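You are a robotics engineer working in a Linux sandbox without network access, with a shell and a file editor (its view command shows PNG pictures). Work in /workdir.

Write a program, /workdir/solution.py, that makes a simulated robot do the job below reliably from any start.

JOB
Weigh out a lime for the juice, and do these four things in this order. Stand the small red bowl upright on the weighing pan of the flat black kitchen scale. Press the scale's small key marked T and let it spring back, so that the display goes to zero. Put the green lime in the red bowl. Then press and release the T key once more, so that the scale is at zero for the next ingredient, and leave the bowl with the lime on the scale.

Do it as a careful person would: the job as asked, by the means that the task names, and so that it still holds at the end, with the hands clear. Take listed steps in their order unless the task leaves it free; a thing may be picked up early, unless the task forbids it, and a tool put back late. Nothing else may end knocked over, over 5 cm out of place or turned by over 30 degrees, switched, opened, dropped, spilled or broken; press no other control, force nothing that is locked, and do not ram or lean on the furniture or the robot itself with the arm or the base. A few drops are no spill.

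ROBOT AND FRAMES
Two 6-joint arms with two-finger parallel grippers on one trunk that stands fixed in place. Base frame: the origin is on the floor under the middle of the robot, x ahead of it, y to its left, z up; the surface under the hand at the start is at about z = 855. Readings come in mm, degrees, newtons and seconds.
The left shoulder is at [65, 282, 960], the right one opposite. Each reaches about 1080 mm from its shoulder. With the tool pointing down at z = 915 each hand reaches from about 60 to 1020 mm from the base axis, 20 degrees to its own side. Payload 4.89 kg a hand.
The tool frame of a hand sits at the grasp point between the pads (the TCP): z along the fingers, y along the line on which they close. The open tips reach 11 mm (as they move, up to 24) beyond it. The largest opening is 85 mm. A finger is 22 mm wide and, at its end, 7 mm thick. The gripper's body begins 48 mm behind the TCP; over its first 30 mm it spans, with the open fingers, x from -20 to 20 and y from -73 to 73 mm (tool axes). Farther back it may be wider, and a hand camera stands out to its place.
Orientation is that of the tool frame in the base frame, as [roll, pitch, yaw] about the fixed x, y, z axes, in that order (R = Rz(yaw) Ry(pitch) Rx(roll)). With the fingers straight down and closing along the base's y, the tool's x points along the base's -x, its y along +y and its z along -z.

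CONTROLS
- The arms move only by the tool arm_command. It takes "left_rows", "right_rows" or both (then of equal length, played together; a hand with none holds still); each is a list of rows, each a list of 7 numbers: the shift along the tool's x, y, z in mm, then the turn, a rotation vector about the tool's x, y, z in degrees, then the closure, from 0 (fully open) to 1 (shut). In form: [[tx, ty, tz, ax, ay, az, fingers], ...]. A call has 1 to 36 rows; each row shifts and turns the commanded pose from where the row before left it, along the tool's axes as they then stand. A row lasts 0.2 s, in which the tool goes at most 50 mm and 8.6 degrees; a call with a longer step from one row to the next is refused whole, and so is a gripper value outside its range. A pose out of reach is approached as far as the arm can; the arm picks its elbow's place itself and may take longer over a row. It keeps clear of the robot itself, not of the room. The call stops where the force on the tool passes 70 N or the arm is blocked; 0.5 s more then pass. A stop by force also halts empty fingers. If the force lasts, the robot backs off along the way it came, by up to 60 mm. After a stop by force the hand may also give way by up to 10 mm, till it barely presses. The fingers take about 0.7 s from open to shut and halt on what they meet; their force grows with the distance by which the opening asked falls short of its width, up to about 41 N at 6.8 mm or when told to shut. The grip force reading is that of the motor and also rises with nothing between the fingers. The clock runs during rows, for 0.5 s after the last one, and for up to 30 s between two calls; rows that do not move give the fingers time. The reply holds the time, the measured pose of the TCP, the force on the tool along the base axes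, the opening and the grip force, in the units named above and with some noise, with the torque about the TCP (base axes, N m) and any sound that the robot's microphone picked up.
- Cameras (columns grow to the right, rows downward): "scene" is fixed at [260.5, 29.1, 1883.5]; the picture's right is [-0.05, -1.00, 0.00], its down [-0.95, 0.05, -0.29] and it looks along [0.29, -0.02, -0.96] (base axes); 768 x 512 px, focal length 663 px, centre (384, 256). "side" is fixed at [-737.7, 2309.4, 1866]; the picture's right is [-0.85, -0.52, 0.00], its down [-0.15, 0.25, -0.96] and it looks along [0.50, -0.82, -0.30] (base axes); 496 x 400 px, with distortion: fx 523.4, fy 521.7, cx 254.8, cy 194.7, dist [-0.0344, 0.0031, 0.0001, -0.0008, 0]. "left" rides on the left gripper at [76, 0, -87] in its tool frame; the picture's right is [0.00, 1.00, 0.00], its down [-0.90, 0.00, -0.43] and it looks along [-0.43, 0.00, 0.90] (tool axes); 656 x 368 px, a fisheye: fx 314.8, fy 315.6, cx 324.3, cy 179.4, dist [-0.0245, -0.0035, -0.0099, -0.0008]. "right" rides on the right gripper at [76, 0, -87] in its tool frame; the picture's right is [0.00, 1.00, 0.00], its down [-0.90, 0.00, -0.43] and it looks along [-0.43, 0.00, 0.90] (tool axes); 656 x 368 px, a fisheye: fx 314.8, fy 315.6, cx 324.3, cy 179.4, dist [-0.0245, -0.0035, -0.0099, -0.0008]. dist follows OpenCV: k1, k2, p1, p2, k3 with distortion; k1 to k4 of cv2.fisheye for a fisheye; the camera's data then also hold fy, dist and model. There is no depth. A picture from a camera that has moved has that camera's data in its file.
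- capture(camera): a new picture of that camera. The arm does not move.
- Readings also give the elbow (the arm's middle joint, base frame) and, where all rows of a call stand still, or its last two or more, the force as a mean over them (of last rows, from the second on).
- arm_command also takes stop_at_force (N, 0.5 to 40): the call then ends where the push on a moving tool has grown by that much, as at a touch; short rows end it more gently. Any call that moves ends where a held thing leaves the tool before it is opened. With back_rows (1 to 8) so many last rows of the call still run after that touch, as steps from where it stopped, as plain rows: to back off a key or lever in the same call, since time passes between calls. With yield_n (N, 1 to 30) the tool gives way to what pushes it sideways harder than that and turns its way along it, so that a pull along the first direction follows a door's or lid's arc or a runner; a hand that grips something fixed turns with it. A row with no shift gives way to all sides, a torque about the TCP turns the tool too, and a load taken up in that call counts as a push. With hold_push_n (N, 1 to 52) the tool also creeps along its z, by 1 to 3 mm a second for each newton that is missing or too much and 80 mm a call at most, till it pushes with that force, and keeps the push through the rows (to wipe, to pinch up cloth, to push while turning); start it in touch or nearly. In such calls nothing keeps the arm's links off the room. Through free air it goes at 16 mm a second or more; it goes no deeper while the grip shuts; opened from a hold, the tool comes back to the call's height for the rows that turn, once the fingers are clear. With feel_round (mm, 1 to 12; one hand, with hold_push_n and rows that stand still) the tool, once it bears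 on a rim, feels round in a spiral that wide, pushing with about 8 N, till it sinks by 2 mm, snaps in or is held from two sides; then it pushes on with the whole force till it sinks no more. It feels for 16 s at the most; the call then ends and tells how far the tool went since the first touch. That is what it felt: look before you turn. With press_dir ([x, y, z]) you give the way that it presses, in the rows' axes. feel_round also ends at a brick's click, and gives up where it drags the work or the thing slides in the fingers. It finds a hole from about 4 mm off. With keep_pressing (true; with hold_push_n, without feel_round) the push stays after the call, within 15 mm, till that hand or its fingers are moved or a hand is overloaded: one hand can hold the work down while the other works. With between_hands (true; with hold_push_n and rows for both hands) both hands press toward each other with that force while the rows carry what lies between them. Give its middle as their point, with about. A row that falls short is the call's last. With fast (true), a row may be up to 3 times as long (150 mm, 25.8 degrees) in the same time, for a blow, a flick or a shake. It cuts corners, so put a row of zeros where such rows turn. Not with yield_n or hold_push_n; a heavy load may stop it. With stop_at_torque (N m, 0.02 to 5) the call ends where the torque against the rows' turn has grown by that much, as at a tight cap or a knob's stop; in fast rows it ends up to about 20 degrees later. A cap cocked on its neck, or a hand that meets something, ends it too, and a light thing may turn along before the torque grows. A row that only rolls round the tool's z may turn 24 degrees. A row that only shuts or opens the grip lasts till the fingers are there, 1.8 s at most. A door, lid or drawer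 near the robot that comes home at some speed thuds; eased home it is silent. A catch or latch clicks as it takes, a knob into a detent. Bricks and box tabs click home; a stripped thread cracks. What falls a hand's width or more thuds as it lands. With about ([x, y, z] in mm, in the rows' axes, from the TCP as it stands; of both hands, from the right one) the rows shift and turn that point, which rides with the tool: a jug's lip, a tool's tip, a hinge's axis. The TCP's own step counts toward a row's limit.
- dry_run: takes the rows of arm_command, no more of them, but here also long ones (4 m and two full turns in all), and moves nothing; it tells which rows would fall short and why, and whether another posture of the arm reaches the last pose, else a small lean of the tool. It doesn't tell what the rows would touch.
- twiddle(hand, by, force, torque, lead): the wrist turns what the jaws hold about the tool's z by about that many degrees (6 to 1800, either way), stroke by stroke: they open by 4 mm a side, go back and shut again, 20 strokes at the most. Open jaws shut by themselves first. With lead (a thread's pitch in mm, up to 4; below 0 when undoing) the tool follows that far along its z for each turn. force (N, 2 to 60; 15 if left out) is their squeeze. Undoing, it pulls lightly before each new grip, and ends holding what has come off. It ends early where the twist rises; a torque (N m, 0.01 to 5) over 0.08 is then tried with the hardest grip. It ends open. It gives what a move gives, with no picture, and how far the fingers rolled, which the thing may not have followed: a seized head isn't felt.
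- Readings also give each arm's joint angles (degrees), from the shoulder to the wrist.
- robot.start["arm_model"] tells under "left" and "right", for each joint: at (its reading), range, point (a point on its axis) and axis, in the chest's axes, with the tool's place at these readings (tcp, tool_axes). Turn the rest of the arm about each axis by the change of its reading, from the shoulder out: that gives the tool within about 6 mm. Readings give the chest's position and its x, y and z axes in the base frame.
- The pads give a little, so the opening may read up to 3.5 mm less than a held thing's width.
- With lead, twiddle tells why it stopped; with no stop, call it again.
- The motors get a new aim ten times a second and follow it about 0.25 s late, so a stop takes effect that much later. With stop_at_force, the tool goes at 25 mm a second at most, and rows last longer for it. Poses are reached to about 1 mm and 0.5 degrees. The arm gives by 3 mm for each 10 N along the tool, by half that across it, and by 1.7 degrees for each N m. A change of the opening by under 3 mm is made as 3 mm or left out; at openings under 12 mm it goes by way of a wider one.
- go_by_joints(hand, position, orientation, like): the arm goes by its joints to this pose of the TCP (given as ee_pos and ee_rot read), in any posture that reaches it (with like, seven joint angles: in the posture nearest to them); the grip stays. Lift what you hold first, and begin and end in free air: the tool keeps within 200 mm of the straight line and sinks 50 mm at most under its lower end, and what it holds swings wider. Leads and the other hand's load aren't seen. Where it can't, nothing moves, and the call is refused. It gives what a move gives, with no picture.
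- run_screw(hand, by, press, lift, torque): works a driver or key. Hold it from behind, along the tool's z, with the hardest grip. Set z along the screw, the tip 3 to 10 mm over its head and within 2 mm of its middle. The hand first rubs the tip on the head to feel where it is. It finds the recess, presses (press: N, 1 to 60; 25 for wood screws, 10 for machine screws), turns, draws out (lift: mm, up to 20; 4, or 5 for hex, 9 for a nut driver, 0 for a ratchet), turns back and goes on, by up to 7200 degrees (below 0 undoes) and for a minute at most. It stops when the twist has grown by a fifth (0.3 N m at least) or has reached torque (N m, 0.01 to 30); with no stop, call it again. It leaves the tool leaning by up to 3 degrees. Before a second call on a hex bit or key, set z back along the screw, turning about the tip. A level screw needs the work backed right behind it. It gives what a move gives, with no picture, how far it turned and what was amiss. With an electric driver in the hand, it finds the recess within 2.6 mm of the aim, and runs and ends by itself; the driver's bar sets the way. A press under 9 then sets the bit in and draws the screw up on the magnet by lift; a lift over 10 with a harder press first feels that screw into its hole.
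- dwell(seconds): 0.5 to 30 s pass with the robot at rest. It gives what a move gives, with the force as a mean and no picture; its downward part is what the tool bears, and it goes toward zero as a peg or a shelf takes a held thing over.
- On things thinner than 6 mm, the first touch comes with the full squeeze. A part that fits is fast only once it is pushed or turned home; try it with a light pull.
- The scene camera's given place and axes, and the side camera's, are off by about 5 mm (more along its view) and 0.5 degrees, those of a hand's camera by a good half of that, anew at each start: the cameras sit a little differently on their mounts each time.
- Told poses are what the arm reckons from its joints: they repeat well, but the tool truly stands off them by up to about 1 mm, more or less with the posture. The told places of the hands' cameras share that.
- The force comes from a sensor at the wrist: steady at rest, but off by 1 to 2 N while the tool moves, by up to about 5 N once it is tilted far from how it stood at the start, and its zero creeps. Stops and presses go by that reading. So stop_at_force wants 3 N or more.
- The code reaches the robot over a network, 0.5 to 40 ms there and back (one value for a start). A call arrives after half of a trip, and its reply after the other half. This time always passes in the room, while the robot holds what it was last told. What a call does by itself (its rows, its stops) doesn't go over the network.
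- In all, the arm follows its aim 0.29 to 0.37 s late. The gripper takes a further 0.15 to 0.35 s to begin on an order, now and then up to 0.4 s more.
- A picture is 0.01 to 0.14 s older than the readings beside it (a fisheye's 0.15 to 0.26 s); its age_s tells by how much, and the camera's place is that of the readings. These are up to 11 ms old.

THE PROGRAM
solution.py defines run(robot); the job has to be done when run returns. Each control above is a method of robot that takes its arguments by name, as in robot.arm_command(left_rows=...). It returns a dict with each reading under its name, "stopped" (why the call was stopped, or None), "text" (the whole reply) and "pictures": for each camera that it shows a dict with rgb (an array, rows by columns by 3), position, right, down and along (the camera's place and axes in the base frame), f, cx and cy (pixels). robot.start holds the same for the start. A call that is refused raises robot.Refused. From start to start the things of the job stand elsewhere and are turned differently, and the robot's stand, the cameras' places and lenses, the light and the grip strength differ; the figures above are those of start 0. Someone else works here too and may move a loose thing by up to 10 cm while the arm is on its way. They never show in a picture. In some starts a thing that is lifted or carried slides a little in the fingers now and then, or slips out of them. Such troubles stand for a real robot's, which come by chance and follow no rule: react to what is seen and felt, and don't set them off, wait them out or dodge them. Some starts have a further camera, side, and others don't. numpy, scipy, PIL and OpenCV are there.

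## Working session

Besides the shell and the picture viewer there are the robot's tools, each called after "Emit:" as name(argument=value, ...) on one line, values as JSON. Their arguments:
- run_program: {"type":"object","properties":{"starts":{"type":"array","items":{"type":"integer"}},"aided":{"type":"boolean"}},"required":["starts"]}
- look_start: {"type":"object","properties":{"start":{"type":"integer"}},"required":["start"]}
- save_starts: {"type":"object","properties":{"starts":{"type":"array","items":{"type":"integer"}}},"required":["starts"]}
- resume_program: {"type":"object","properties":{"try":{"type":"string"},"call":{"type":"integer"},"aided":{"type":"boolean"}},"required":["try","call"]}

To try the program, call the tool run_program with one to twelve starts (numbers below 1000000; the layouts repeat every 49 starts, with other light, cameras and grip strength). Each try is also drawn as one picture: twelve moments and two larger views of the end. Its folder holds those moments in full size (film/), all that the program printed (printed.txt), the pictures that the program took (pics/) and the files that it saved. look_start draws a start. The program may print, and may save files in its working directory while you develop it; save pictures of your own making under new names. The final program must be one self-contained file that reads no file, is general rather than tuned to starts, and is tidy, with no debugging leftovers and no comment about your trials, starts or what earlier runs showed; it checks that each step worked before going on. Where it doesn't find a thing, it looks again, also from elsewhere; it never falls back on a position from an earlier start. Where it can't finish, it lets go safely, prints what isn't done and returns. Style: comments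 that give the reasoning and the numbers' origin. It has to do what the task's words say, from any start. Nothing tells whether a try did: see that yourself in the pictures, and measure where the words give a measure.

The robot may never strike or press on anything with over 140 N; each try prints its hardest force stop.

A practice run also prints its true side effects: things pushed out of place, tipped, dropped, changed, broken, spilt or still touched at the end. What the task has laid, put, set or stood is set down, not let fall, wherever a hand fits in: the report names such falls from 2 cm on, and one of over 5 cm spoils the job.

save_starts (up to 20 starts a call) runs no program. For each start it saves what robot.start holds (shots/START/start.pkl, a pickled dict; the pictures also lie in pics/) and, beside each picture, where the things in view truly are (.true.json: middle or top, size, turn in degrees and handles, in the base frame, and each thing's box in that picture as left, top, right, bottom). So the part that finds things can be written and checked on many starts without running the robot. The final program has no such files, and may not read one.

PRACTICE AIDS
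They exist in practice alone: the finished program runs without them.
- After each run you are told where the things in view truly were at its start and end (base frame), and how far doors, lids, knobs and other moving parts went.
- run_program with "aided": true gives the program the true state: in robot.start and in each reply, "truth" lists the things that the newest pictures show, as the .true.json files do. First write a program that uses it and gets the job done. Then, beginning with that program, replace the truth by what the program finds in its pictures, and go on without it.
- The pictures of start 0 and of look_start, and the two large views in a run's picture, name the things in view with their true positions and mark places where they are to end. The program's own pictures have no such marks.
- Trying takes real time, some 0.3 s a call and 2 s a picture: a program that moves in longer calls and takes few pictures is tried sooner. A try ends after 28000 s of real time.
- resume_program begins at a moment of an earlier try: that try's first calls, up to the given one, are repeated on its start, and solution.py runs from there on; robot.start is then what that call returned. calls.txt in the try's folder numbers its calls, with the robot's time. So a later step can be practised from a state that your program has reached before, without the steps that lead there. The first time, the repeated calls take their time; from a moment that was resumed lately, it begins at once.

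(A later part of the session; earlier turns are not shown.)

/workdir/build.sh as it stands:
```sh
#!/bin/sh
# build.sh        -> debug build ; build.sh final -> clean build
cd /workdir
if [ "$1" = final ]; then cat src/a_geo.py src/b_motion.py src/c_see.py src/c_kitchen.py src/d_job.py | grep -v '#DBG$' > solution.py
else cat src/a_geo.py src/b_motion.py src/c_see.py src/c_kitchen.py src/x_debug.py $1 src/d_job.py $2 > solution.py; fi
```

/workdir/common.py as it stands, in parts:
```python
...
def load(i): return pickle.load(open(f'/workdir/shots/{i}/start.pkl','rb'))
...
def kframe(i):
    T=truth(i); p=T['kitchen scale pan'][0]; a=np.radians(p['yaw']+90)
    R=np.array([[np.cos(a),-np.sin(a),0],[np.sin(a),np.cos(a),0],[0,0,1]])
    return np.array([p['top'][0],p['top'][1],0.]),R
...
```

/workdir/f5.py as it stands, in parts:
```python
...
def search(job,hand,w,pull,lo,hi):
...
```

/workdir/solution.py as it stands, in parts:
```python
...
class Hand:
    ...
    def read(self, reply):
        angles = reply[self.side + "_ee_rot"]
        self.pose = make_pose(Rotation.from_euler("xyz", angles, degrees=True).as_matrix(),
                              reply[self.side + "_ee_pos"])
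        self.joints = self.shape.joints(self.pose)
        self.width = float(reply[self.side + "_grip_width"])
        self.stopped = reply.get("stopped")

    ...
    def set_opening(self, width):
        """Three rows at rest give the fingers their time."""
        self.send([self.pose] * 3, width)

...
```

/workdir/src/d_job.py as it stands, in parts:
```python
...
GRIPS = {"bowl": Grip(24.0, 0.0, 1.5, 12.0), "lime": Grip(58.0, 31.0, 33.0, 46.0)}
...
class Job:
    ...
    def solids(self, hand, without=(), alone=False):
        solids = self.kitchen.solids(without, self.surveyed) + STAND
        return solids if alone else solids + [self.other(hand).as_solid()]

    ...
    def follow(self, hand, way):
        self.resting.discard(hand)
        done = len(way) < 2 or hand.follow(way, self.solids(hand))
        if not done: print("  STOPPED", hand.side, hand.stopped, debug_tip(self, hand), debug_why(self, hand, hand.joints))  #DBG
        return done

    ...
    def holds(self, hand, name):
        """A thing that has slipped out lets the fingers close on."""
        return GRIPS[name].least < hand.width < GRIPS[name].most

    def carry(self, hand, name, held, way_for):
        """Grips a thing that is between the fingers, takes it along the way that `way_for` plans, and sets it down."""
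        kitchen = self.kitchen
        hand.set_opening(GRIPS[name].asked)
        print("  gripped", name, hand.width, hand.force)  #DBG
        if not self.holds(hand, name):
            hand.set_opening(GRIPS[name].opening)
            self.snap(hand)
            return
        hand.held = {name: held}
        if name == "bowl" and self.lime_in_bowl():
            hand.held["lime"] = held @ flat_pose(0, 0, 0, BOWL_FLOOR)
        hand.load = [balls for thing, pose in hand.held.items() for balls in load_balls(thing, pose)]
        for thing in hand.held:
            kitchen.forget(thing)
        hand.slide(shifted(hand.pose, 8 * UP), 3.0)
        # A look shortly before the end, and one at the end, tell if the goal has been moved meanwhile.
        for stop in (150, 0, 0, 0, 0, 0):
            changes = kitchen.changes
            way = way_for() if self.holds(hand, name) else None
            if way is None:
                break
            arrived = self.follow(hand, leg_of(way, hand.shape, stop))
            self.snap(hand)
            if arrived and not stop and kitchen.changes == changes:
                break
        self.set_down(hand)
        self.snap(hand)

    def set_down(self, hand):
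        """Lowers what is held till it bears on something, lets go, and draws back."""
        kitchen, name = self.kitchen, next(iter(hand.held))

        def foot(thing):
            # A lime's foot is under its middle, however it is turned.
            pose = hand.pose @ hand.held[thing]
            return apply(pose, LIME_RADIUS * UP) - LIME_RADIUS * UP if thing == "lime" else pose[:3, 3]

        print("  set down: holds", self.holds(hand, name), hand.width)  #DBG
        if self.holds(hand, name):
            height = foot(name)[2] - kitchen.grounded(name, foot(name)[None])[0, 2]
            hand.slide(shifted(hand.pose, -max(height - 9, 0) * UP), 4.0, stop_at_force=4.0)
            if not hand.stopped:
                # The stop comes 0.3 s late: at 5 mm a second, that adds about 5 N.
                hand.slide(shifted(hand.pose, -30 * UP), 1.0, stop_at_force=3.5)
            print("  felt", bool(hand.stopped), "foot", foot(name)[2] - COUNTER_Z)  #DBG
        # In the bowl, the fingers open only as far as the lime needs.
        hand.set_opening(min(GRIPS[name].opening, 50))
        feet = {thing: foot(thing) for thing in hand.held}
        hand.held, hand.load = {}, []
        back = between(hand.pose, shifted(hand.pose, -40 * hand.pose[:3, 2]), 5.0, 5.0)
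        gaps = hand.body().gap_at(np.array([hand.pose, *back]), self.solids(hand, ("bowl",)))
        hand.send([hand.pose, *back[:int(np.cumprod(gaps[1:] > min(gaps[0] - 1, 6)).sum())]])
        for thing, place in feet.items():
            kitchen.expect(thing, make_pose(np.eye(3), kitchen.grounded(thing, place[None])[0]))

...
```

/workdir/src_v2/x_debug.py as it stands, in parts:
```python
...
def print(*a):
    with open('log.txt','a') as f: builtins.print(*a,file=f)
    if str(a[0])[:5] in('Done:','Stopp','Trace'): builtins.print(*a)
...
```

```bash
cd /workdir && python3 - <<'E'
def edit(p, pairs):
    s=open(p).read()
    for old,new in pairs:
        assert s.count(old)==1,(p,s.count(old),old)
        s=s.replace(old,new)
    open(p,'w').write(s)
edit('src/d_job.py',[('''        self.resting.discard(hand)
        done = len(way) < 2 or hand.follow(way, self.solids(hand))
''','''        """Moves along a planned way. True if the hand got to its end."""
        self.resting.discard(hand)
        done = len(way) < 2 or hand.follow(way, self.solids(hand))
        if not done:
            print(f"The {hand.side} hand was stopped on its way.")
'''),
('''        if not self.holds(hand, name):
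            hand.set_opening(GRIPS[name].opening)
''','''        if not self.holds(hand, name):
            print(f"The grip on the {name} has missed.")
            hand.set_opening(GRIPS[name].opening)
'''),
('''        # In the bowl, the fingers open only''','''        else:
            print(f"The {name} has slipped out of the fingers.")
        # In the bowl, the fingers open only'''),
])
E
./build.sh final; python3 -c "import solution"; grep -n "def set_down" -A32 solution.py
```

```text
1440:    def set_down(self, hand):
1441-        """Lowers what is held till it bears on something, lets go, and draws back."""
1442-        kitchen, name = self.kitchen, next(iter(hand.held))
1443-
1444-        def foot(thing):
1445-            # A lime's foot is under its middle, however it is turned.
1446-            pose = hand.pose @ hand.held[thing]
1447-            return apply(pose, LIME_RADIUS * UP) - LIME_RADIUS * UP if thing == "lime" else pose[:3, 3]
1448-
1449-        if self.holds(hand, name):
1450-            height = foot(name)[2] - kitchen.grounded(name, foot(name)[None])[0, 2]
1451-            hand.slide(shifted(hand.pose, -max(height - 9, 0) * UP), 4.0, stop_at_force=4.0)
1452-            if not hand.stopped:
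1453-                # The stop comes 0.3 s late: at 5 mm a second, that adds about 5 N.
1454-                hand.slide(shifted(hand.pose, -30 * UP), 1.0, stop_at_force=3.5)
1455-        else:
1456-            print(f"The {name} has slipped out of the fingers.")
1457-        # In the bowl, the fingers open only as far as the lime needs.
1458-        hand.set_opening(min(GRIPS[name].opening, 50))
1459-        feet = {thing: foot(thing) for thing in hand.held}
1460-        hand.held, hand.load = {}, []
1461-        back = between(hand.pose, shifted(hand.pose, -40 * hand.pose[:3, 2]), 5.0, 5.0)
1462-        gaps = hand.body().gap_at(np.array([hand.pose, *back]), self.solids(hand, ("bowl",)))
1463-        hand.send([hand.pose, *back[:int(np.cumprod(gaps[1:] > min(gaps[0] - 1, 6)).sum())]])
1464-        for thing, place in feet.items():
1465-            kitchen.expect(thing, make_pose(np.eye(3), kitchen.grounded(thing, place[None])[0]))
1466-
1467-    # -- the bowl ------------------------------------------------------------
1468-
1469-    def pinches(self, hand):
1470-        """The best rim pinches of different kinds for a hand, as (score, choice), best first."""
1471-        bowl, body, solids = self.kitchen.poses["bowl"], hand.body(GRIPS["bowl"].opening), self.solids(hand, alone=True)
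1472-
```

Emit:
run_program(starts=[5000,5001,5002,5003,5004,5005,5006,5007,5008,5009,5010,5011])

```text
start 5000: the program ran to its end; ended at 179 s after 95 calls; force stops 0; side effects: none; picture: runs/030_start5000/film.png
truly, at the start (base frame, mm): dip bowl middle [925.0, 420.0, 871.0], turned -90.0 degrees; kitchen scale pan top [748.0, -230.0, 873.0], turned -90.0 degrees; kitchen scale tare button middle [644.0, -285.0, 874.0], slid to -0.0 (shut 0.0, open 2.0); lime middle [776.0, -2.0, 876.0], turned 61.0 degrees; blender jar middle [823.0, 193.0, 1126.0], turned -70.0 degrees; blender dial middle [717.0, 198.0, 930.0], turned to 0.0 degrees (shut 0.0, open 90.0); blender lid middle [815.0, 215.0, 1244.0], turned -70.0 degrees; carrot piece middle [646.0, -50.0, 870.0], turned -90.0 degrees; carrot piece middle [646.0, -10.0, 870.0], turned -90.0 degrees; carrot piece middle [646.0, 30.0, 870.0], turned -90.0 degrees; blender base middle [815.0, 215.0, 947.0], turned -80.0 degrees; wooden turner middle [820.0, 490.0, 1012.0], turned -90.0 degrees; wooden spoon middle [831.0, 472.0, 1000.0], turned -85.0 degrees; wooden spoon middle [808.0, 507.0, 1016.0], turned -90.0 degrees; kitchen scale middle [730.0, -230.0, 864.0], turned -90.0 degrees; mug middle [800.0, 301.0, 1389.0], turned -125.0 degrees
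truly, at the end (base frame, mm): dip bowl middle [746.0, -228.0, 889.0], turned -168.0 degrees; kitchen scale pan top [748.0, -230.0, 873.0], turned -90.0 degrees; kitchen scale tare button middle [644.0, -285.0, 874.0], slid to -0.0 (shut 0.0, open 2.0); lime middle [730.0, -220.0, 897.0], turned 53.0 degrees; kitchen scale middle [730.0, -230.0, 864.0], turned -90.0 degrees; carrot piece middle [646.0, -50.0, 870.0], turned -90.0 degrees; carrot piece middle [646.0, -10.0, 870.0], turned -90.0 degrees; blender dial middle [717.0, 198.0, 930.0], turned to 0.0 degrees (shut 0.0, open 90.0); carrot piece middle [646.0, 30.0, 870.0], turned -90.0 degrees; blender jar middle [823.0, 193.0, 1126.0], turned -70.0 degrees; blender lid middle [815.0, 215.0, 1244.0], turned -70.0 degrees; blender base middle [815.0, 215.0, 947.0], turned -80.0 degrees; chilli jar middle [796.0, -208.0, 1388.0], turned -97.0 degrees; evaporated milk tin middle [795.0, -566.0, 905.0], turned -154.0 degrees; mug middle [800.0, 301.0, 1389.0], turned -125.0 degrees; wooden turner middle [820.0, 490.0, 1012.0], turned -90.0 degrees
truly, parts that move: kitchen scale tare button slides from 0 (shut) to 2 (open) mm: -0 at the start, -0 to 1.6 on the way, -0 at the end; blender dial turns from 0 (shut) to 90 (open) degrees: 0 at the start, 0 to 0 on the way, 0 at the end; tea cabinet door turns from 0 (shut) to 92 (open) degrees: 0 at the start, 0 to 0 on the way, 0 at the end; jam cabinet door turns from 0 (shut) to 92 (open) degrees: 0 at the start, 0 to 0 on the way, 0 at the end; juicer dial turns from 0 (shut) to 60 (open) degrees: 0 at the start, 0 to 0 on the way, 0 at the end; linen drawer slides from 0 (shut) to 300 (open) mm: 0 at the start, 0 to 0 on the way, 0 at the end
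Done: the bowl with the lime is on the scale, and the display reads 0 g.

start 5001: the program ran to its end; ended at 187 s after 93 calls; force stops 0; side effects: none; picture: runs/030_start5001/film.png
truly, at the start (base frame, mm): dip bowl middle [840.0, 406.0, 871.0], turned -97.0 degrees; kitchen scale pan top [648.0, -280.0, 873.0], turned -90.0 degrees; kitchen scale tare button middle [544.0, -335.0, 874.0], slid to -0.0 (shut 0.0, open 2.0); lime middle [656.0, 22.0, 876.0], turned -38.0 degrees; blender jar middle [723.0, 143.0, 1126.0], turned -70.0 degrees; blender lid middle [715.0, 165.0, 1244.0], turned -70.0 degrees; blender dial middle [617.0, 148.0, 930.0], turned to 0.0 degrees (shut 0.0, open 90.0); blender base middle [715.0, 165.0, 947.0], turned -80.0 degrees; wooden turner middle [720.0, 440.0, 1012.0], turned -90.0 degrees; wooden spoon middle [731.0, 422.0, 1000.0], turned -85.0 degrees; mug middle [700.0, 251.0, 1389.0], turned -125.0 degrees; wooden spoon middle [708.0, 457.0, 1016.0], turned -90.0 degrees; carrot piece middle [546.0, -100.0, 870.0], turned -90.0 degrees; cumin jar middle [700.0, -190.0, 1388.0], turned -142.0 degrees; anise tea box middle [694.0, -72.0, 1381.0], turned -92.0 degrees; carrot piece middle [546.0, -60.0, 870.0], turned -90.0 degrees
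truly, at the end (base frame, mm): dip bowl middle [648.0, -282.0, 889.0], turned 177.0 degrees; kitchen scale pan top [648.0, -280.0, 873.0], turned -90.0 degrees; kitchen scale tare button middle [544.0, -335.0, 874.0], slid to -0.0 (shut 0.0, open 2.0); lime middle [634.0, -275.0, 897.0], turned 26.0 degrees; kitchen scale middle [630.0, -280.0, 864.0], turned -90.0 degrees; carrot piece middle [546.0, -100.0, 870.0], turned -90.0 degrees; carrot piece middle [546.0, -60.0, 870.0], turned -90.0 degrees; blender dial middle [617.0, 148.0, 930.0], turned to 0.0 degrees (shut 0.0, open 90.0); blender jar middle [723.0, 143.0, 1126.0], turned -70.0 degrees; carrot piece middle [546.0, -20.0, 870.0], turned -90.0 degrees; evaporated milk tin middle [694.0, -514.0, 905.0], turned -80.0 degrees; blender lid middle [715.0, 165.0, 1244.0], turned -70.0 degrees; jam jar middle [694.0, -513.0, 1227.0], turned -123.0 degrees; wooden turner middle [720.0, 440.0, 1012.0], turned -90.0 degrees; wooden spoon middle [708.0, 457.0, 1016.0], turned -89.0 degrees; wooden spoon middle [731.0, 422.0, 1000.0], turned -85.0 degrees
truly, parts that move: kitchen scale tare button slides from 0 (shut) to 2 (open) mm: -0 at the start, -0 to 1.6 on the way, -0 at the end; blender dial turns from 0 (shut) to 90 (open) degrees: 0 at the start, 0 to 0 on the way, 0 at the end; juicer dial turns from 0 (shut) to 60 (open) degrees: 0 at the start, 0 to 0 on the way, 0 at the end; jam cabinet door turns from 0 (shut) to 92 (open) degrees: 0 at the start, 0 to 0 on the way, 0 at the end; linen drawer slides from 0 (shut) to 300 (open) mm: 0 at the start, 0 to 0 on the way, 0 at the end
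Done: the bowl with the lime is on the scale, and the display reads 0 g.

start 5002: the program ran to its end; ended at 220 s after 109 calls; force stops 0; side effects: none; picture: runs/030_start5002/film.png
truly, at the start (base frame, mm): dip bowl middle [963.0, 328.0, 871.0], turned -162.0 degrees; kitchen scale pan top [748.0, -330.0, 873.0], turned -90.0 degrees; kitchen scale tare button middle [644.0, -385.0, 874.0], slid to -0.0 (shut 0.0, open 2.0); lime middle [732.0, -117.0, 876.0], turned 89.0 degrees; kitchen scale middle [730.0, -330.0, 864.0], turned -90.0 degrees; carrot piece middle [646.0, -150.0, 870.0], turned -90.0 degrees; cumin jar middle [800.0, -240.0, 1388.0], turned -142.0 degrees; oregano jar middle [792.0, -434.0, 1388.0], turned -130.0 degrees; carrot piece middle [646.0, -110.0, 870.0], turned -90.0 degrees; chilli jar middle [866.0, -305.0, 1388.0], turned -120.0 degrees; turmeric jar middle [875.0, -370.0, 1388.0], turned -32.0 degrees; carrot piece middle [646.0, -70.0, 870.0], turned -90.0 degrees; jam cabinet door middle [732.0, -623.0, 1308.0], turned to 0.0 degrees (shut 0.0, open 92.0); cumin jar middle [873.0, -240.0, 1388.0], turned -96.0 degrees; oregano jar middle [875.0, -432.0, 1388.0], turned -119.0 degrees; anise tea box middle [794.0, -122.0, 1381.0], turned -92.0 degrees
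truly, at the end (base frame, mm): dip bowl middle [749.0, -329.0, 889.0], turned 131.0 degrees; kitchen scale pan top [748.0, -330.0, 873.0], turned -90.0 degrees; kitchen scale tare button middle [644.0, -385.0, 874.0], slid to -0.0 (shut 0.0, open 2.0); lime middle [740.0, -316.0, 897.0], turned 29.0 degrees; kitchen scale middle [730.0, -330.0, 864.0], turned -90.0 degrees; carrot piece middle [646.0, -150.0, 870.0], turned -90.0 degrees; carrot piece middle [646.0, -110.0, 870.0], turned -90.0 degrees; carrot piece middle [646.0, -70.0, 870.0], turned -90.0 degrees; blender dial middle [718.0, 98.0, 930.0], turned to 0.0 degrees (shut 0.0, open 90.0); cumin jar middle [800.0, -240.0, 1388.0], turned -142.0 degrees; oregano jar middle [792.0, -434.0, 1388.0], turned -130.0 degrees; chilli jar middle [866.0, -305.0, 1388.0], turned -120.0 degrees; jam cabinet door middle [732.0, -623.0, 1308.0], turned to 0.0 degrees (shut 0.0, open 92.0); skimmer middle [1010.0, -150.0, 1136.0], turned -90.0 degrees; turmeric jar middle [875.0, -370.0, 1388.0], turned -32.0 degrees; evaporated milk tin middle [795.0, -666.0, 905.0], turned -154.0 degrees
truly, parts that move: kitchen scale tare button slides from 0 (shut) to 2 (open) mm: -0 at the start, -0 to 1.6 on the way, -0 at the end; jam cabinet door turns from 0 (shut) to 92 (open) degrees: 0 at the start, 0 to 0 on the way, 0 at the end; plate cabinet door turns from 0 (shut) to 92 (open) degrees: 0 at the start, 0 to 0 on the way, 0 at the end; blender dial turns from 0 (shut) to 90 (open) degrees: 0 at the start, 0 to 0 on the way, 0 at the end; juicer dial turns from 0 (shut) to 60 (open) degrees: 0 at the start, 0 to 0 on the way, 0 at the end; linen drawer slides from 0 (shut) to 300 (open) mm: 0 at the start, 0 to 0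 on the way, 0 at the end
Done: the bowl with the lime is on the scale, and the display reads 0 g.

start 5003: the program ran to its end; ended at 178 s after 91 calls; force stops 0; side effects: none; picture: runs/030_start5003/film.png
truly, at the start (base frame, mm): dip bowl middle [905.0, 338.0, 871.0], turned 131.0 degrees; kitchen scale pan top [698.0, -330.0, 873.0], turned -90.0 degrees; kitchen scale tare button middle [594.0, -385.0, 874.0], slid to -0.0 (shut 0.0, open 2.0); lime middle [711.0, -33.0, 876.0], turned 178.0 degrees; kitchen scale middle [680.0, -330.0, 864.0], turned -90.0 degrees; wooden turner middle [771.0, 390.0, 1012.0], turned -90.0 degrees; wooden spoon middle [758.0, 407.0, 1016.0], turned -90.0 degrees; wooden spoon middle [781.0, 372.0, 1000.0], turned -85.0 degrees; blender jar middle [773.0, 93.0, 1126.0], turned -70.0 degrees; carrot piece middle [596.0, -150.0, 870.0], turned -90.0 degrees; blender dial middle [668.0, 98.0, 930.0], turned to 0.0 degrees (shut 0.0, open 90.0); blender lid middle [765.0, 115.0, 1244.0], turned -70.0 degrees; utensil holder middle [772.0, 390.0, 940.0], turned -90.0 degrees; carrot piece middle [596.0, -110.0, 870.0], turned -90.0 degrees; blender base middle [765.0, 115.0, 947.0], turned -80.0 degrees; juicer dial middle [752.0, 471.0, 925.0], turned to 0.0 degrees (shut 0.0, open 60.0)
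truly, at the end (base frame, mm): dip bowl middle [698.0, -328.0, 889.0], turned 50.0 degrees; kitchen scale pan top [698.0, -330.0, 873.0], turned -90.0 degrees; kitchen scale tare button middle [594.0, -385.0, 874.0], slid to -0.0 (shut 0.0, open 2.0); lime middle [699.0, -310.0, 898.0], turned 91.0 degrees; kitchen scale middle [680.0, -330.0, 864.0], turned -90.0 degrees; carrot piece middle [596.0, -150.0, 870.0], turned -90.0 degrees; carrot piece middle [596.0, -110.0, 870.0], turned -90.0 degrees; blender dial middle [668.0, 98.0, 930.0], turned to 0.0 degrees (shut 0.0, open 90.0); blender jar middle [773.0, 93.0, 1126.0], turned -70.0 degrees; wooden turner middle [771.0, 390.0, 1012.0], turned -90.0 degrees; carrot piece middle [596.0, -70.0, 870.0], turned -90.0 degrees; wooden spoon middle [758.0, 407.0, 1016.0], turned -89.0 degrees; wooden spoon middle [781.0, 372.0, 1000.0], turned -85.0 degrees; blender lid middle [765.0, 115.0, 1244.0], turned -70.0 degrees; blender base middle [765.0, 115.0, 947.0], turned -80.0 degrees; utensil holder middle [772.0, 390.0, 940.0], turned -90.0 degrees
truly, parts that move: kitchen scale tare button slides from 0 (shut) to 2 (open) mm: -0 at the start, -0 to 1.5 on the way, -0 at the end; blender dial turns from 0 (shut) to 90 (open) degrees: 0 at the start, 0 to 0 on the way, 0 at the end; juicer dial turns from 0 (shut) to 60 (open) degrees: 0 at the start, 0 to 0 on the way, 0 at the end; jam cabinet door turns from 0 (shut) to 92 (open) degrees: 0 at the start, 0 to 0 on the way, 0 at the end; linen drawer slides from 0 (shut) to 300 (open) mm: 0 at the start, 0 to 0 on the way, 0 at the end; tin cabinet door turns from 0 (shut) to 92 (open) degrees: 0 at the start, 0 to 0 on the way, 0 at the end
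Done: the bowl with the lime is on the scale, and the display reads 0 g.

start 5004: the program ran to its end; ended at 210 s after 95 calls; force stops 0; side effects: none; picture: runs/030_start5004/film.png
truly, at the start (base frame, mm): dip bowl middle [916.0, 388.0, 871.0], turned 97.0 degrees; kitchen scale pan top [698.0, -280.0, 873.0], turned -90.0 degrees; kitchen scale tare button middle [594.0, -335.0, 874.0], slid to -0.0 (shut 0.0, open 2.0); lime middle [687.0, -114.0, 876.0], turned -101.0 degrees; cumin jar middle [750.0, -190.0, 1388.0], turned -142.0 degrees; anise tea box middle [744.0, -72.0, 1381.0], turned -92.0 degrees; carrot piece middle [596.0, -100.0, 870.0], turned -90.0 degrees; carrot piece middle [596.0, -60.0, 870.0], turned -90.0 degrees; turmeric jar middle [751.0, -317.0, 1388.0], turned -52.0 degrees; carrot piece middle [596.0, -20.0, 870.0], turned -90.0 degrees; kitchen scale middle [680.0, -280.0, 864.0], turned -90.0 degrees; cumin jar middle [823.0, -190.0, 1388.0], turned -96.0 degrees; chilli jar middle [816.0, -255.0, 1388.0], turned -120.0 degrees; oregano jar middle [743.0, -384.0, 1388.0], turned -130.0 degrees; herb tea box middle [752.0, 71.0, 1381.0], turned -83.0 degrees; turmeric jar middle [825.0, -320.0, 1388.0], turned -32.0 degrees
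truly, at the end (base frame, mm): dip bowl middle [700.0, -280.0, 889.0], turned 17.0 degrees; kitchen scale pan top [698.0, -280.0, 873.0], turned -90.0 degrees; kitchen scale tare button middle [594.0, -335.0, 874.0], slid to -0.0 (shut 0.0, open 2.0); lime middle [702.0, -263.0, 898.0], turned -170.0 degrees; kitchen scale middle [680.0, -280.0, 864.0], turned -90.0 degrees; carrot piece middle [596.0, -100.0, 870.0], turned -90.0 degrees; blender dial middle [667.0, 148.0, 930.0], turned to 0.0 degrees (shut 0.0, open 90.0); carrot piece middle [596.0, -60.0, 870.0], turned -90.0 degrees; blender jar middle [773.0, 143.0, 1126.0], turned -70.0 degrees; blender lid middle [765.0, 165.0, 1244.0], turned -70.0 degrees; carrot piece middle [596.0, -20.0, 870.0], turned -90.0 degrees; turmeric jar middle [751.0, -317.0, 1388.0], turned -52.0 degrees; blender base middle [765.0, 165.0, 947.0], turned -80.0 degrees; cumin jar middle [750.0, -190.0, 1388.0], turned -142.0 degrees; oregano jar middle [743.0, -384.0, 1388.0], turned -130.0 degrees; chilli jar middle [816.0, -255.0, 1388.0], turned -120.0 degrees
truly, parts that move: kitchen scale tare button slides from 0 (shut) to 2 (open) mm: -0 at the start, -0 to 1.6 on the way, -0 at the end; juicer dial turns from 0 (shut) to 60 (open) degrees: 0 at the start, 0 to 0 on the way, 0 at the end; blender dial turns from 0 (shut) to 90 (open) degrees: 0 at the start, 0 to 0 on the way, 0 at the end; jam cabinet door turns from 0 (shut) to 92 (open) degrees: 0 at the start, 0 to 0 on the way, 0 at the end; linen drawer slides from 0 (shut) to 300 (open) mm: 0 at the start, 0 to 0 on the way, 0 at the end
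Done: the bowl with the lime is on the scale, and the display reads 0 g.

start 5005: the program ran to its end; ended at 183 s after 95 calls; force stops 0; side effects: none; picture: runs/030_start5005/film.png
truly, at the start (base frame, mm): dip bowl middle [925.0, 320.0, 871.0], turned -90.0 degrees; kitchen scale pan top [748.0, -330.0, 873.0], turned -90.0 degrees; kitchen scale tare button middle [644.0, -385.0, 874.0], slid to -0.0 (shut 0.0, open 2.0); lime middle [735.0, -152.0, 876.0], turned 86.0 degrees; carrot piece middle [646.0, -150.0, 870.0], turned -90.0 degrees; carrot piece middle [646.0, -110.0, 870.0], turned -90.0 degrees; kitchen scale middle [730.0, -330.0, 864.0], turned -90.0 degrees; carrot piece middle [646.0, -70.0, 870.0], turned -90.0 degrees; chilli jar middle [796.0, -308.0, 1388.0], turned -97.0 degrees; turmeric jar middle [801.0, -367.0, 1388.0], turned -52.0 degrees; plate cabinet door middle [732.0, 824.0, 1308.0], turned to 0.0 degrees (shut 0.0, open 92.0); anise tea box middle [794.0, -122.0, 1381.0], turned -92.0 degrees; oregano jar middle [792.0, -434.0, 1388.0], turned -130.0 degrees
truly, at the end (base frame, mm): dip bowl middle [749.0, -328.0, 889.0], turned -160.0 degrees; kitchen scale pan top [748.0, -330.0, 873.0], turned -90.0 degrees; kitchen scale tare button middle [644.0, -385.0, 874.0], slid to -0.0 (shut 0.0, open 2.0); lime middle [741.0, -312.0, 897.0], turned 26.0 degrees; kitchen scale middle [730.0, -330.0, 864.0], turned -90.0 degrees; carrot piece middle [646.0, -150.0, 870.0], turned -90.0 degrees; carrot piece middle [646.0, -110.0, 870.0], turned -90.0 degrees; carrot piece middle [646.0, -70.0, 870.0], turned -90.0 degrees; chilli jar middle [796.0, -308.0, 1388.0], turned -97.0 degrees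; turmeric jar middle [801.0, -367.0, 1388.0], turned -52.0 degrees; oregano jar middle [792.0, -434.0, 1388.0], turned -130.0 degrees; evaporated milk tin middle [795.0, -666.0, 905.0], turned -154.0 degrees; jam cabinet door middle [732.0, -623.0, 1308.0], turned to 0.0 degrees (shut 0.0, open 92.0); caramel jar middle [794.0, -668.0, 1220.0], turned -108.0 degrees; chilli jar middle [866.0, -305.0, 1388.0], turned -120.0 degrees; blender dial middle [718.0, 98.0, 930.0], turned to 0.0 degrees (shut 0.0, open 90.0)
truly, parts that move: kitchen scale tare button slides from 0 (shut) to 2 (open) mm: -0 at the start, -0 to 1.5 on the way, -0 at the end; plate cabinet door turns from 0 (shut) to 92 (open) degrees: 0 at the start, 0 to 0 on the way, 0 at the end; blender dial turns from 0 (shut) to 90 (open) degrees: 0 at the start, 0 to 0 on the way, 0 at the end; juicer dial turns from 0 (shut) to 60 (open) degrees: 0 at the start, 0 to 0 on the way, 0 at the end; linen drawer slides from 0 (shut) to 300 (open) mm: 0 at the start, 0 to 0 on the way, 0 at the end; jam cabinet door turns from 0 (shut) to 92 (open) degrees: 0 at the start, 0 to 0 on the way, 0 at the end
Done: the bowl with the lime is on the scale, and the display reads 0 g.

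start 5006: the program ran to its end; ended at 216 s after 105 calls; force stops 0; side effects: none; picture: runs/030_start5006/film.png
truly, at the start (base frame, mm): dip bowl middle [903.0, 369.0, 871.0], turned 177.0 degrees; kitchen scale pan top [698.0, -280.0, 873.0], turned -90.0 degrees; kitchen scale tare button middle [594.0, -335.0, 874.0], slid to -0.0 (shut 0.0, open 2.0); lime middle [686.0, -141.0, 876.0], turned -142.0 degrees; kitchen scale middle [680.0, -280.0, 864.0], turned -90.0 degrees; carrot piece middle [596.0, -100.0, 870.0], turned -90.0 degrees; jam cabinet door middle [682.0, -573.0, 1308.0], turned to 0.0 degrees (shut 0.0, open 92.0); carrot piece middle [596.0, -60.0, 870.0], turned -90.0 degrees; carrot piece middle [596.0, -20.0, 870.0], turned -90.0 degrees; evaporated milk tin middle [745.0, -616.0, 905.0], turned -154.0 degrees; skimmer middle [960.0, -100.0, 1136.0], turned -90.0 degrees; wooden spoon middle [758.0, 457.0, 1016.0], turned -90.0 degrees; juicer dial middle [752.0, 521.0, 925.0], turned to 0.0 degrees (shut 0.0, open 60.0); wooden turner middle [771.0, 440.0, 1012.0], turned -90.0 degrees; sweets packet middle [796.0, 624.0, 1234.0], turned -80.0 degrees; juicer middle [779.0, 617.0, 1015.0], turned -70.0 degrees
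truly, at the end (base frame, mm): dip bowl middle [698.0, -279.0, 889.0], turned 93.0 degrees; kitchen scale pan top [698.0, -280.0, 873.0], turned -90.0 degrees; kitchen scale tare button middle [594.0, -335.0, 874.0], slid to -0.0 (shut 0.0, open 2.0); lime middle [695.0, -261.0, 898.0], turned 169.0 degrees; kitchen scale middle [680.0, -280.0, 864.0], turned -90.0 degrees; carrot piece middle [596.0, -100.0, 870.0], turned -90.0 degrees; carrot piece middle [596.0, -60.0, 870.0], turned -90.0 degrees; carrot piece middle [596.0, -20.0, 870.0], turned -90.0 degrees; blender dial middle [668.0, 148.0, 930.0], turned to 0.0 degrees (shut 0.0, open 90.0); blender jar middle [773.0, 143.0, 1126.0], turned -70.0 degrees; blender lid middle [765.0, 165.0, 1244.0], turned -70.0 degrees; evaporated milk tin middle [745.0, -616.0, 905.0], turned -154.0 degrees; blender base middle [765.0, 165.0, 947.0], turned -80.0 degrees; jam cabinet door middle [682.0, -573.0, 1308.0], turned to 0.0 degrees (shut 0.0, open 92.0); skimmer middle [960.0, -100.0, 1136.0], turned -90.0 degrees; linen drawer middle [727.0, -264.0, 650.0], slid to 0.0 (shut 0.0, open 300.0)
truly, parts that move: kitchen scale tare button slides from 0 (shut) to 2 (open) mm: -0 at the start, -0 to 1.6 on the way, -0 at the end; jam cabinet door turns from 0 (shut) to 92 (open) degrees: 0 at the start, 0 to 0 on the way, 0 at the end; juicer dial turns from 0 (shut) to 60 (open) degrees: 0 at the start, 0 to 0 on the way, 0 at the end; plate cabinet door turns from 0 (shut) to 92 (open) degrees: 0 at the start, 0 to 0 on the way, 0 at the end; blender dial turns from 0 (shut) to 90 (open) degrees: 0 at the start, 0 to 0 on the way, 0 at the end; linen drawer slides from 0 (shut) to 300 (open) mm: 0 at the start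, 0 to 0 on the way, 0 at the end
Done: the bowl with the lime is on the scale, and the display reads 0 g.

start 5007: the program ran to its end; ended at 178 s after 94 calls; force stops 0; side effects: none; picture: runs/030_start5007/film.png
truly, at the start (base frame, mm): dip bowl middle [911.0, 351.0, 871.0], turned -24.0 degrees; kitchen scale pan top [698.0, -330.0, 873.0], turned -90.0 degrees; kitchen scale tare button middle [594.0, -385.0, 874.0], slid to -0.0 (shut 0.0, open 2.0); lime middle [723.0, -161.0, 876.0], turned 163.0 degrees; anise tea box middle [744.0, -122.0, 1381.0], turned -92.0 degrees; carrot piece middle [596.0, -150.0, 870.0], turned -90.0 degrees; carrot piece middle [596.0, -110.0, 870.0], turned -90.0 degrees; carrot piece middle [596.0, -70.0, 870.0], turned -90.0 degrees; kitchen scale middle [680.0, -330.0, 864.0], turned -90.0 degrees; blender jar middle [773.0, 93.0, 1126.0], turned -70.0 degrees; blender lid middle [765.0, 115.0, 1244.0], turned -70.0 degrees; plate cabinet door middle [682.0, 824.0, 1308.0], turned to 0.0 degrees (shut 0.0, open 92.0); skimmer middle [960.0, -150.0, 1136.0], turned -90.0 degrees; juicer pusher middle [800.0, 575.0, 1134.0], turned -90.0 degrees; spice cabinet door middle [682.0, -346.0, 1550.0], turned to 0.0 degrees (shut 0.0, open 92.0); blender dial middle [668.0, 98.0, 930.0], turned to 0.0 degrees (shut 0.0, open 90.0)
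truly, at the end (base frame, mm): dip bowl middle [697.0, -327.0, 889.0], turned -93.0 degrees; kitchen scale pan top [698.0, -330.0, 873.0], turned -90.0 degrees; kitchen scale tare button middle [594.0, -385.0, 874.0], slid to -0.0 (shut 0.0, open 2.0); lime middle [687.0, -311.0, 897.0], turned 86.0 degrees; kitchen scale middle [680.0, -330.0, 864.0], turned -90.0 degrees; carrot piece middle [596.0, -150.0, 870.0], turned -90.0 degrees; carrot piece middle [596.0, -110.0, 870.0], turned -90.0 degrees; carrot piece middle [596.0, -70.0, 870.0], turned -90.0 degrees; blender dial middle [668.0, 98.0, 930.0], turned to 0.0 degrees (shut 0.0, open 90.0); evaporated milk tin middle [745.0, -666.0, 905.0], turned -154.0 degrees; jam cabinet door middle [682.0, -623.0, 1308.0], turned to 0.0 degrees (shut 0.0, open 92.0); blender jar middle [773.0, 93.0, 1126.0], turned -70.0 degrees; caramel jar middle [744.0, -668.0, 1220.0], turned -108.0 degrees; skimmer middle [960.0, -150.0, 1136.0], turned -90.0 degrees; linen drawer middle [727.0, -314.0, 650.0], slid to 0.0 (shut 0.0, open 300.0); blender lid middle [765.0, 115.0, 1244.0], turned -70.0 degrees
truly, parts that move: kitchen scale tare button slides from 0 (shut) to 2 (open) mm: -0 at the start, -0 to 1.6 on the way, -0 at the end; plate cabinet door turns from 0 (shut) to 92 (open) degrees: 0 at the start, 0 to 0 on the way, 0 at the end; spice cabinet door turns from 0 (shut) to 92 (open) degrees: 0 at the start, 0 to 0 on the way, 0 at the end; blender dial turns from 0 (shut) to 90 (open) degrees: 0 at the start, 0 to 0 on the way, 0 at the end; juicer dial turns from 0 (shut) to 60 (open) degrees: 0 at the start, 0 to 0 on the way, 0 at the end; jam cabinet door turns from 0 (shut) to 92 (open) degrees: 0 at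 the start, 0 to 0 on the way, 0 at the end; linen drawer slides from 0 (shut) to 300 (open) mm: 0 at the start, 0 to 0 on the way, 0 at the end; tin cabinet door turns from 0 (shut) to 92 (open) degrees: 0 at the start, 0 to 0 on the way, 0 at the end
Done: the bowl with the lime is on the scale, and the display reads 0 g.

start 5008: the program ran to its end; ended at 174 s after 92 calls; force stops 0; side effects: none; picture: runs/030_start5008/film.png
truly, at the start (base frame, mm): dip bowl middle [955.0, 394.0, 871.0], turned 20.0 degrees; kitchen scale pan top [748.0, -280.0, 873.0], turned -90.0 degrees; kitchen scale tare button middle [644.0, -335.0, 874.0], slid to -0.0 (shut 0.0, open 2.0); lime middle [765.0, -137.0, 876.0], turned -140.0 degrees; blender jar middle [823.0, 143.0, 1126.0], turned -70.0 degrees; blender dial middle [718.0, 148.0, 930.0], turned to 0.0 degrees (shut 0.0, open 90.0); wooden turner middle [821.0, 440.0, 1012.0], turned -90.0 degrees; wooden spoon middle [831.0, 422.0, 1000.0], turned -85.0 degrees; blender lid middle [815.0, 165.0, 1244.0], turned -70.0 degrees; wooden spoon middle [808.0, 457.0, 1016.0], turned -90.0 degrees; blender base middle [815.0, 165.0, 947.0], turned -80.0 degrees; carrot piece middle [646.0, -100.0, 870.0], turned -90.0 degrees; carrot piece middle [646.0, -60.0, 870.0], turned -90.0 degrees; utensil holder middle [822.0, 440.0, 940.0], turned -90.0 degrees; kitchen scale middle [730.0, -280.0, 864.0], turned -90.0 degrees; carrot piece middle [646.0, -20.0, 870.0], turned -90.0 degrees
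truly, at the end (base frame, mm): dip bowl middle [746.0, -280.0, 889.0], turned -53.0 degrees; kitchen scale pan top [748.0, -280.0, 873.0], turned -90.0 degrees; kitchen scale tare button middle [644.0, -335.0, 874.0], slid to -0.0 (shut 0.0, open 2.0); lime middle [748.0, -263.0, 898.0], turned 171.0 degrees; kitchen scale middle [730.0, -280.0, 864.0], turned -90.0 degrees; carrot piece middle [646.0, -100.0, 870.0], turned -90.0 degrees; carrot piece middle [646.0, -60.0, 870.0], turned -90.0 degrees; carrot piece middle [646.0, -20.0, 870.0], turned -90.0 degrees; evaporated milk tin middle [794.0, -514.0, 905.0], turned -80.0 degrees; cumin jar middle [800.0, -190.0, 1388.0], turned -142.0 degrees; oregano jar middle [792.0, -384.0, 1388.0], turned -130.0 degrees; evaporated milk tin middle [795.0, -616.0, 905.0], turned -154.0 degrees; jam cabinet door middle [732.0, -573.0, 1308.0], turned to 0.0 degrees (shut 0.0, open 92.0); caramel jar middle [794.0, -618.0, 1220.0], turned -108.0 degrees; skimmer middle [1010.0, -100.0, 1136.0], turned -90.0 degrees; blender dial middle [718.0, 148.0, 930.0], turned to 0.0 degrees (shut 0.0, open 90.0)
truly, parts that move: kitchen scale tare button slides from 0 (shut) to 2 (open) mm: -0 at the start, -0 to 1.5 on the way, -0 at the end; blender dial turns from 0 (shut) to 90 (open) degrees: 0 at the start, 0 to 0 on the way, 0 at the end; juicer dial turns from 0 (shut) to 60 (open) degrees: 0 at the start, 0 to 0 on the way, 0 at the end; linen drawer slides from 0 (shut) to 300 (open) mm: 0 at the start, 0 to 0 on the way, 0 at the end; jam cabinet door turns from 0 (shut) to 92 (open) degrees: 0 at the start, 0 to 0 on the way, 0 at the end
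Done: the bowl with the lime is on the scale, and the display reads 0 g.

start 5009: the program ran to its end; ended at 198 s after 94 calls; force stops 0; side effects: none; picture: runs/030_start5009/film.png
truly, at the start (base frame, mm): dip bowl middle [983.0, 380.0, 871.0], turned 157.0 degrees; kitchen scale pan top [748.0, -280.0, 873.0], turned -90.0 degrees; kitchen scale tare button middle [644.0, -335.0, 874.0], slid to -0.0 (shut 0.0, open 2.0); lime middle [780.0, -60.0, 876.0], turned 8.0 degrees; carrot piece middle [646.0, -100.0, 870.0], turned -90.0 degrees; carrot piece middle [646.0, -60.0, 870.0], turned -90.0 degrees; carrot piece middle [646.0, -20.0, 870.0], turned -90.0 degrees; kitchen scale middle [730.0, -280.0, 864.0], turned -90.0 degrees; anise tea box middle [794.0, -72.0, 1381.0], turned -92.0 degrees; cumin jar middle [800.0, -190.0, 1388.0], turned -142.0 degrees; blender dial middle [718.0, 148.0, 930.0], turned to 0.0 degrees (shut 0.0, open 90.0); chilli jar middle [796.0, -258.0, 1388.0], turned -97.0 degrees; blender jar middle [823.0, 143.0, 1126.0], turned -70.0 degrees; plate cabinet door middle [732.0, 874.0, 1308.0], turned to 0.0 degrees (shut 0.0, open 92.0); blender lid middle [815.0, 165.0, 1244.0], turned -70.0 degrees
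truly, at the end (base frame, mm): dip bowl middle [748.0, -278.0, 889.0], turned 89.0 degrees; kitchen scale pan top [748.0, -280.0, 873.0], turned -90.0 degrees; kitchen scale tare button middle [644.0, -335.0, 874.0], slid to -0.0 (shut 0.0, open 2.0); lime middle [747.0, -261.0, 898.0], turned -24.0 degrees; kitchen scale middle [730.0, -280.0, 864.0], turned -90.0 degrees; carrot piece middle [646.0, -100.0, 870.0], turned -90.0 degrees; carrot piece middle [646.0, -60.0, 870.0], turned -90.0 degrees; evaporated milk tin middle [794.0, -514.0, 905.0], turned -80.0 degrees; carrot piece middle [646.0, -20.0, 870.0], turned -90.0 degrees; blender dial middle [718.0, 148.0, 930.0], turned to 0.0 degrees (shut 0.0, open 90.0); jam jar middle [794.0, -513.0, 1227.0], turned -123.0 degrees; blender jar middle [823.0, 143.0, 1126.0], turned -70.0 degrees; blender lid middle [815.0, 165.0, 1244.0], turned -70.0 degrees; chilli jar middle [796.0, -258.0, 1388.0], turned -97.0 degrees; cumin jar middle [800.0, -190.0, 1388.0], turned -142.0 degrees; blender base middle [815.0, 165.0, 947.0], turned -80.0 degrees
truly, parts that move: kitchen scale tare button slides from 0 (shut) to 2 (open) mm: -0 at the start, -0 to 1.6 on the way, -0 at the end; blender dial turns from 0 (shut) to 90 (open) degrees: 0 at the start, 0 to 0 on the way, 0 at the end; plate cabinet door turns from 0 (shut) to 92 (open) degrees: 0 at the start, 0 to 0 on the way, 0 at the end; jam cabinet door turns from 0 (shut) to 92 (open) degrees: 0 at the start, 0 to 0 on the way, 0 at the end; spice cabinet door turns from 0 (shut) to 92 (open) degrees: 0 at the start, 0 to 0 on the way, 0 at the end; juicer dial turns from 0 (shut) to 60 (open) degrees: 0 at the start, 0 to 0 on the way, 0 at the end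; linen drawer slides from 0 (shut) to 300 (open) mm: 0 at the start, 0 to 0 on the way, 0 at the end
Done: the bowl with the lime is on the scale, and the display reads 0 g.

start 5010: the program ran to its end; ended at 184 s after 92 calls; force stops 0; side effects: none; picture: runs/030_start5010/film.png
truly, at the start (base frame, mm): dip bowl middle [890.0, 384.0, 871.0], turned -163.0 degrees; kitchen scale pan top [698.0, -280.0, 873.0], turned -90.0 degrees; kitchen scale tare button middle [594.0, -335.0, 874.0], slid to -0.0 (shut 0.0, open 2.0); lime middle [724.0, -68.0, 876.0], turned 100.0 degrees; blender lid middle [765.0, 165.0, 1244.0], turned -70.0 degrees; blender jar middle [773.0, 143.0, 1126.0], turned -70.0 degrees; mug middle [750.0, 251.0, 1389.0], turned -125.0 degrees; wooden turner middle [771.0, 440.0, 1012.0], turned -90.0 degrees; mug middle [743.0, 360.0, 1391.0], turned -115.0 degrees; wooden spoon middle [781.0, 422.0, 1000.0], turned -85.0 degrees; wooden spoon middle [758.0, 457.0, 1016.0], turned -90.0 degrees; blender dial middle [668.0, 148.0, 930.0], turned to 0.0 degrees (shut 0.0, open 90.0); anise tea box middle [744.0, -72.0, 1381.0], turned -92.0 degrees; carrot piece middle [596.0, -100.0, 870.0], turned -90.0 degrees; blender base middle [765.0, 165.0, 947.0], turned -80.0 degrees; carrot piece middle [596.0, -60.0, 870.0], turned -90.0 degrees
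truly, at the end (base frame, mm): dip bowl middle [698.0, -279.0, 889.0], turned 113.0 degrees; kitchen scale pan top [698.0, -280.0, 873.0], turned -90.0 degrees; kitchen scale tare button middle [594.0, -335.0, 874.0], slid to -0.0 (shut 0.0, open 2.0); lime middle [685.0, -268.0, 897.0], turned 55.0 degrees; kitchen scale middle [680.0, -280.0, 864.0], turned -90.0 degrees; carrot piece middle [596.0, -100.0, 870.0], turned -90.0 degrees; carrot piece middle [596.0, -60.0, 870.0], turned -90.0 degrees; blender dial middle [668.0, 148.0, 930.0], turned to 0.0 degrees (shut 0.0, open 90.0); blender jar middle [773.0, 143.0, 1126.0], turned -70.0 degrees; carrot piece middle [596.0, -20.0, 870.0], turned -90.0 degrees; blender lid middle [765.0, 165.0, 1244.0], turned -70.0 degrees; blender base middle [765.0, 165.0, 947.0], turned -80.0 degrees; turmeric jar middle [751.0, -317.0, 1388.0], turned -52.0 degrees; oregano jar middle [742.0, -384.0, 1388.0], turned -130.0 degrees; mug middle [750.0, 251.0, 1389.0], turned -125.0 degrees; evaporated milk tin middle [745.0, -616.0, 905.0], turned -154.0 degrees
truly, parts that move: kitchen scale tare button slides from 0 (shut) to 2 (open) mm: -0 at the start, -0 to 1.6 on the way, -0 at the end; blender dial turns from 0 (shut) to 90 (open) degrees: 0 at the start, 0 to 0 on the way, 0 at the end; juicer dial turns from 0 (shut) to 60 (open) degrees: 0 at the start, 0 to 0 on the way, 0 at the end; jam cabinet door turns from 0 (shut) to 92 (open) degrees: 0 at the start, 0 to 0 on the way, 0 at the end; linen drawer slides from 0 (shut) to 300 (open) mm: 0 at the start, 0 to 0 on the way, 0 at the end
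Done: the bowl with the lime is on the scale, and the display reads 0 g.

start 5011: the program ran to its end; ended at 182 s after 96 calls; force stops 0; side effects: none; picture: runs/030_start5011/film.png
truly, at the start (base frame, mm): dip bowl middle [935.0, 362.0, 871.0], turned 12.0 degrees; kitchen scale pan top [698.0, -330.0, 873.0], turned -90.0 degrees; kitchen scale tare button middle [594.0, -385.0, 874.0], slid to -0.0 (shut 0.0, open 2.0); lime middle [667.0, -147.0, 876.0], turned 89.0 degrees; kitchen scale middle [680.0, -330.0, 864.0], turned -90.0 degrees; carrot piece middle [596.0, -150.0, 870.0], turned -90.0 degrees; carrot piece middle [596.0, -110.0, 870.0], turned -90.0 degrees; carrot piece middle [596.0, -70.0, 870.0], turned -90.0 degrees; jam jar middle [744.0, -563.0, 1227.0], turned -123.0 degrees; chilli jar middle [746.0, -308.0, 1388.0], turned -97.0 degrees; turmeric jar middle [751.0, -367.0, 1388.0], turned -52.0 degrees; evaporated milk tin middle [744.0, -564.0, 905.0], turned -80.0 degrees; cumin jar middle [750.0, -240.0, 1388.0], turned -142.0 degrees; chilli jar middle [816.0, -305.0, 1388.0], turned -120.0 degrees; anise tea box middle [744.0, -122.0, 1381.0], turned -92.0 degrees; cumin jar middle [823.0, -240.0, 1388.0], turned -96.0 degrees
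truly, at the end (base frame, mm): dip bowl middle [697.0, -323.0, 889.0], turned -52.0 degrees; kitchen scale pan top [698.0, -330.0, 873.0], turned -90.0 degrees; kitchen scale tare button middle [594.0, -385.0, 874.0], slid to -0.0 (shut 0.0, open 2.0); lime middle [687.0, -309.0, 897.0], turned 30.0 degrees; kitchen scale middle [680.0, -330.0, 864.0], turned -90.0 degrees; carrot piece middle [596.0, -150.0, 870.0], turned -90.0 degrees; carrot piece middle [596.0, -110.0, 870.0], turned -90.0 degrees; carrot piece middle [596.0, -70.0, 870.0], turned -90.0 degrees; evaporated milk tin middle [744.0, -564.0, 905.0], turned -80.0 degrees; blender dial middle [668.0, 98.0, 930.0], turned to 0.0 degrees (shut 0.0, open 90.0); jam jar middle [744.0, -563.0, 1227.0], turned -123.0 degrees; blender jar middle [773.0, 93.0, 1126.0], turned -70.0 degrees; blender lid middle [765.0, 115.0, 1244.0], turned -70.0 degrees; chilli jar middle [746.0, -308.0, 1388.0], turned -97.0 degrees; turmeric jar middle [751.0, -367.0, 1388.0], turned -52.0 degrees; evaporated milk tin middle [859.0, -565.0, 905.0], turned -89.0 degrees
truly, parts that move: kitchen scale tare button slides from 0 (shut) to 2 (open) mm: -0 at the start, -0 to 1.6 on the way, -0 at the end; plate cabinet door turns from 0 (shut) to 92 (open) degrees: 0 at the start, 0 to 0 on the way, 0 at the end; juicer dial turns from 0 (shut) to 60 (open) degrees: 0 at the start, 0 to 0 on the way, 0 at the end; blender dial turns from 0 (shut) to 90 (open) degrees: 0 at the start, 0 to 0 on the way, 0 at the end; jam cabinet door turns from 0 (shut) to 92 (open) degrees: 0 at the start, 0 to 0 on the way, 0 at the end; linen drawer slides from 0 (shut) to 300 (open) mm: 0 at the start, 0 to 0 on the way, 0 at the end
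Done: the bowl with the lime is on the scale, and the display reads 0 g.
```

```bash
cd /workdir; cp solution.py final_030.py; cat runs/030_start5000/pics/003_left.json | head -c 600; cat > sheet.py <<'E'
"""contact sheet: the scale, rectified, in the pictures taken from well clear of it"""
import sys,glob,json,re,numpy as np,cv2
from common import kframe
rows=[]
for d in sys.argv[1:]:
    n=int(re.search(r'start(\d+)',d).group(1)); o,Rk=kframe(n%49); o=np.array([o[0],o[1],873.])
    xs,ys=np.meshgrid(np.arange(60,-126,-1.25),np.arange(75,-75,-1.25),indexing='ij')
    P=o+np.stack([xs,ys,0*xs],-1)@Rk.T; tiles=[]
    for f in sorted(glob.glob(d+'/pics/*_left.json')+glob.glob(d+'/pics/*_right.json')):
        c=json.load(open(f)); R=np.array([c['right'],c['down'],c['along']]); e=np.array(c['position'])
        t=R@(o-e); dist=np.linalg.norm(t)
        if int(f.split('/')[-1][:3])<35 or not 230<dist<400 or t[2]/dist<0.96: continue
        q=(P-e)@R.T; r=np.hypot(q[...,0],q[...,1]); a=np.arctan2(r,q[...,2]); b=a*np.polyval([*c['dist'][::-1],1],a*a)/r
        im=cv2.remap(cv2.imread(f[:-4]+'png'),(c['cx']+c['f']*q[...,0]*b).astype('f4'),(c['cy']+c['fy']*q[...,1]*b).astype('f4'),cv2.INTER_CUBIC)
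        cv2.putText(im,'%d/%s'%(n,f.split('/')[-1][:3]),(2,11),0,0.38,(0,255,255),1); tiles.append(im)
    tiles=tiles[-5:]; rows.append(np.hstack([0*tiles[0]]*(5-len(tiles))+tiles))
if len(rows)%2: rows.append(0*rows[0])
h=len(rows)//2; cv2.imwrite('sheet.png',np.hstack([np.vstack(rows[:h]),np.vstack(rows[h:])]))
E
python3 sheet.py runs/030_*
```

```text
{"position": [300.7, 298.7, 1183.0], "right": [0.0009, 1.0, -0.0009], "down": [0.7242, -0.0, 0.6896], "along": [0.6896, -0.0014, -0.7242], "f": 314.8, "cx": 324.3, "cy": 179.4, "fy": 315.6, "dist": [-0.0245, -0.0035, -0.0099, -0.0008], "model": "fisheye", "age_s": 0.184}
```

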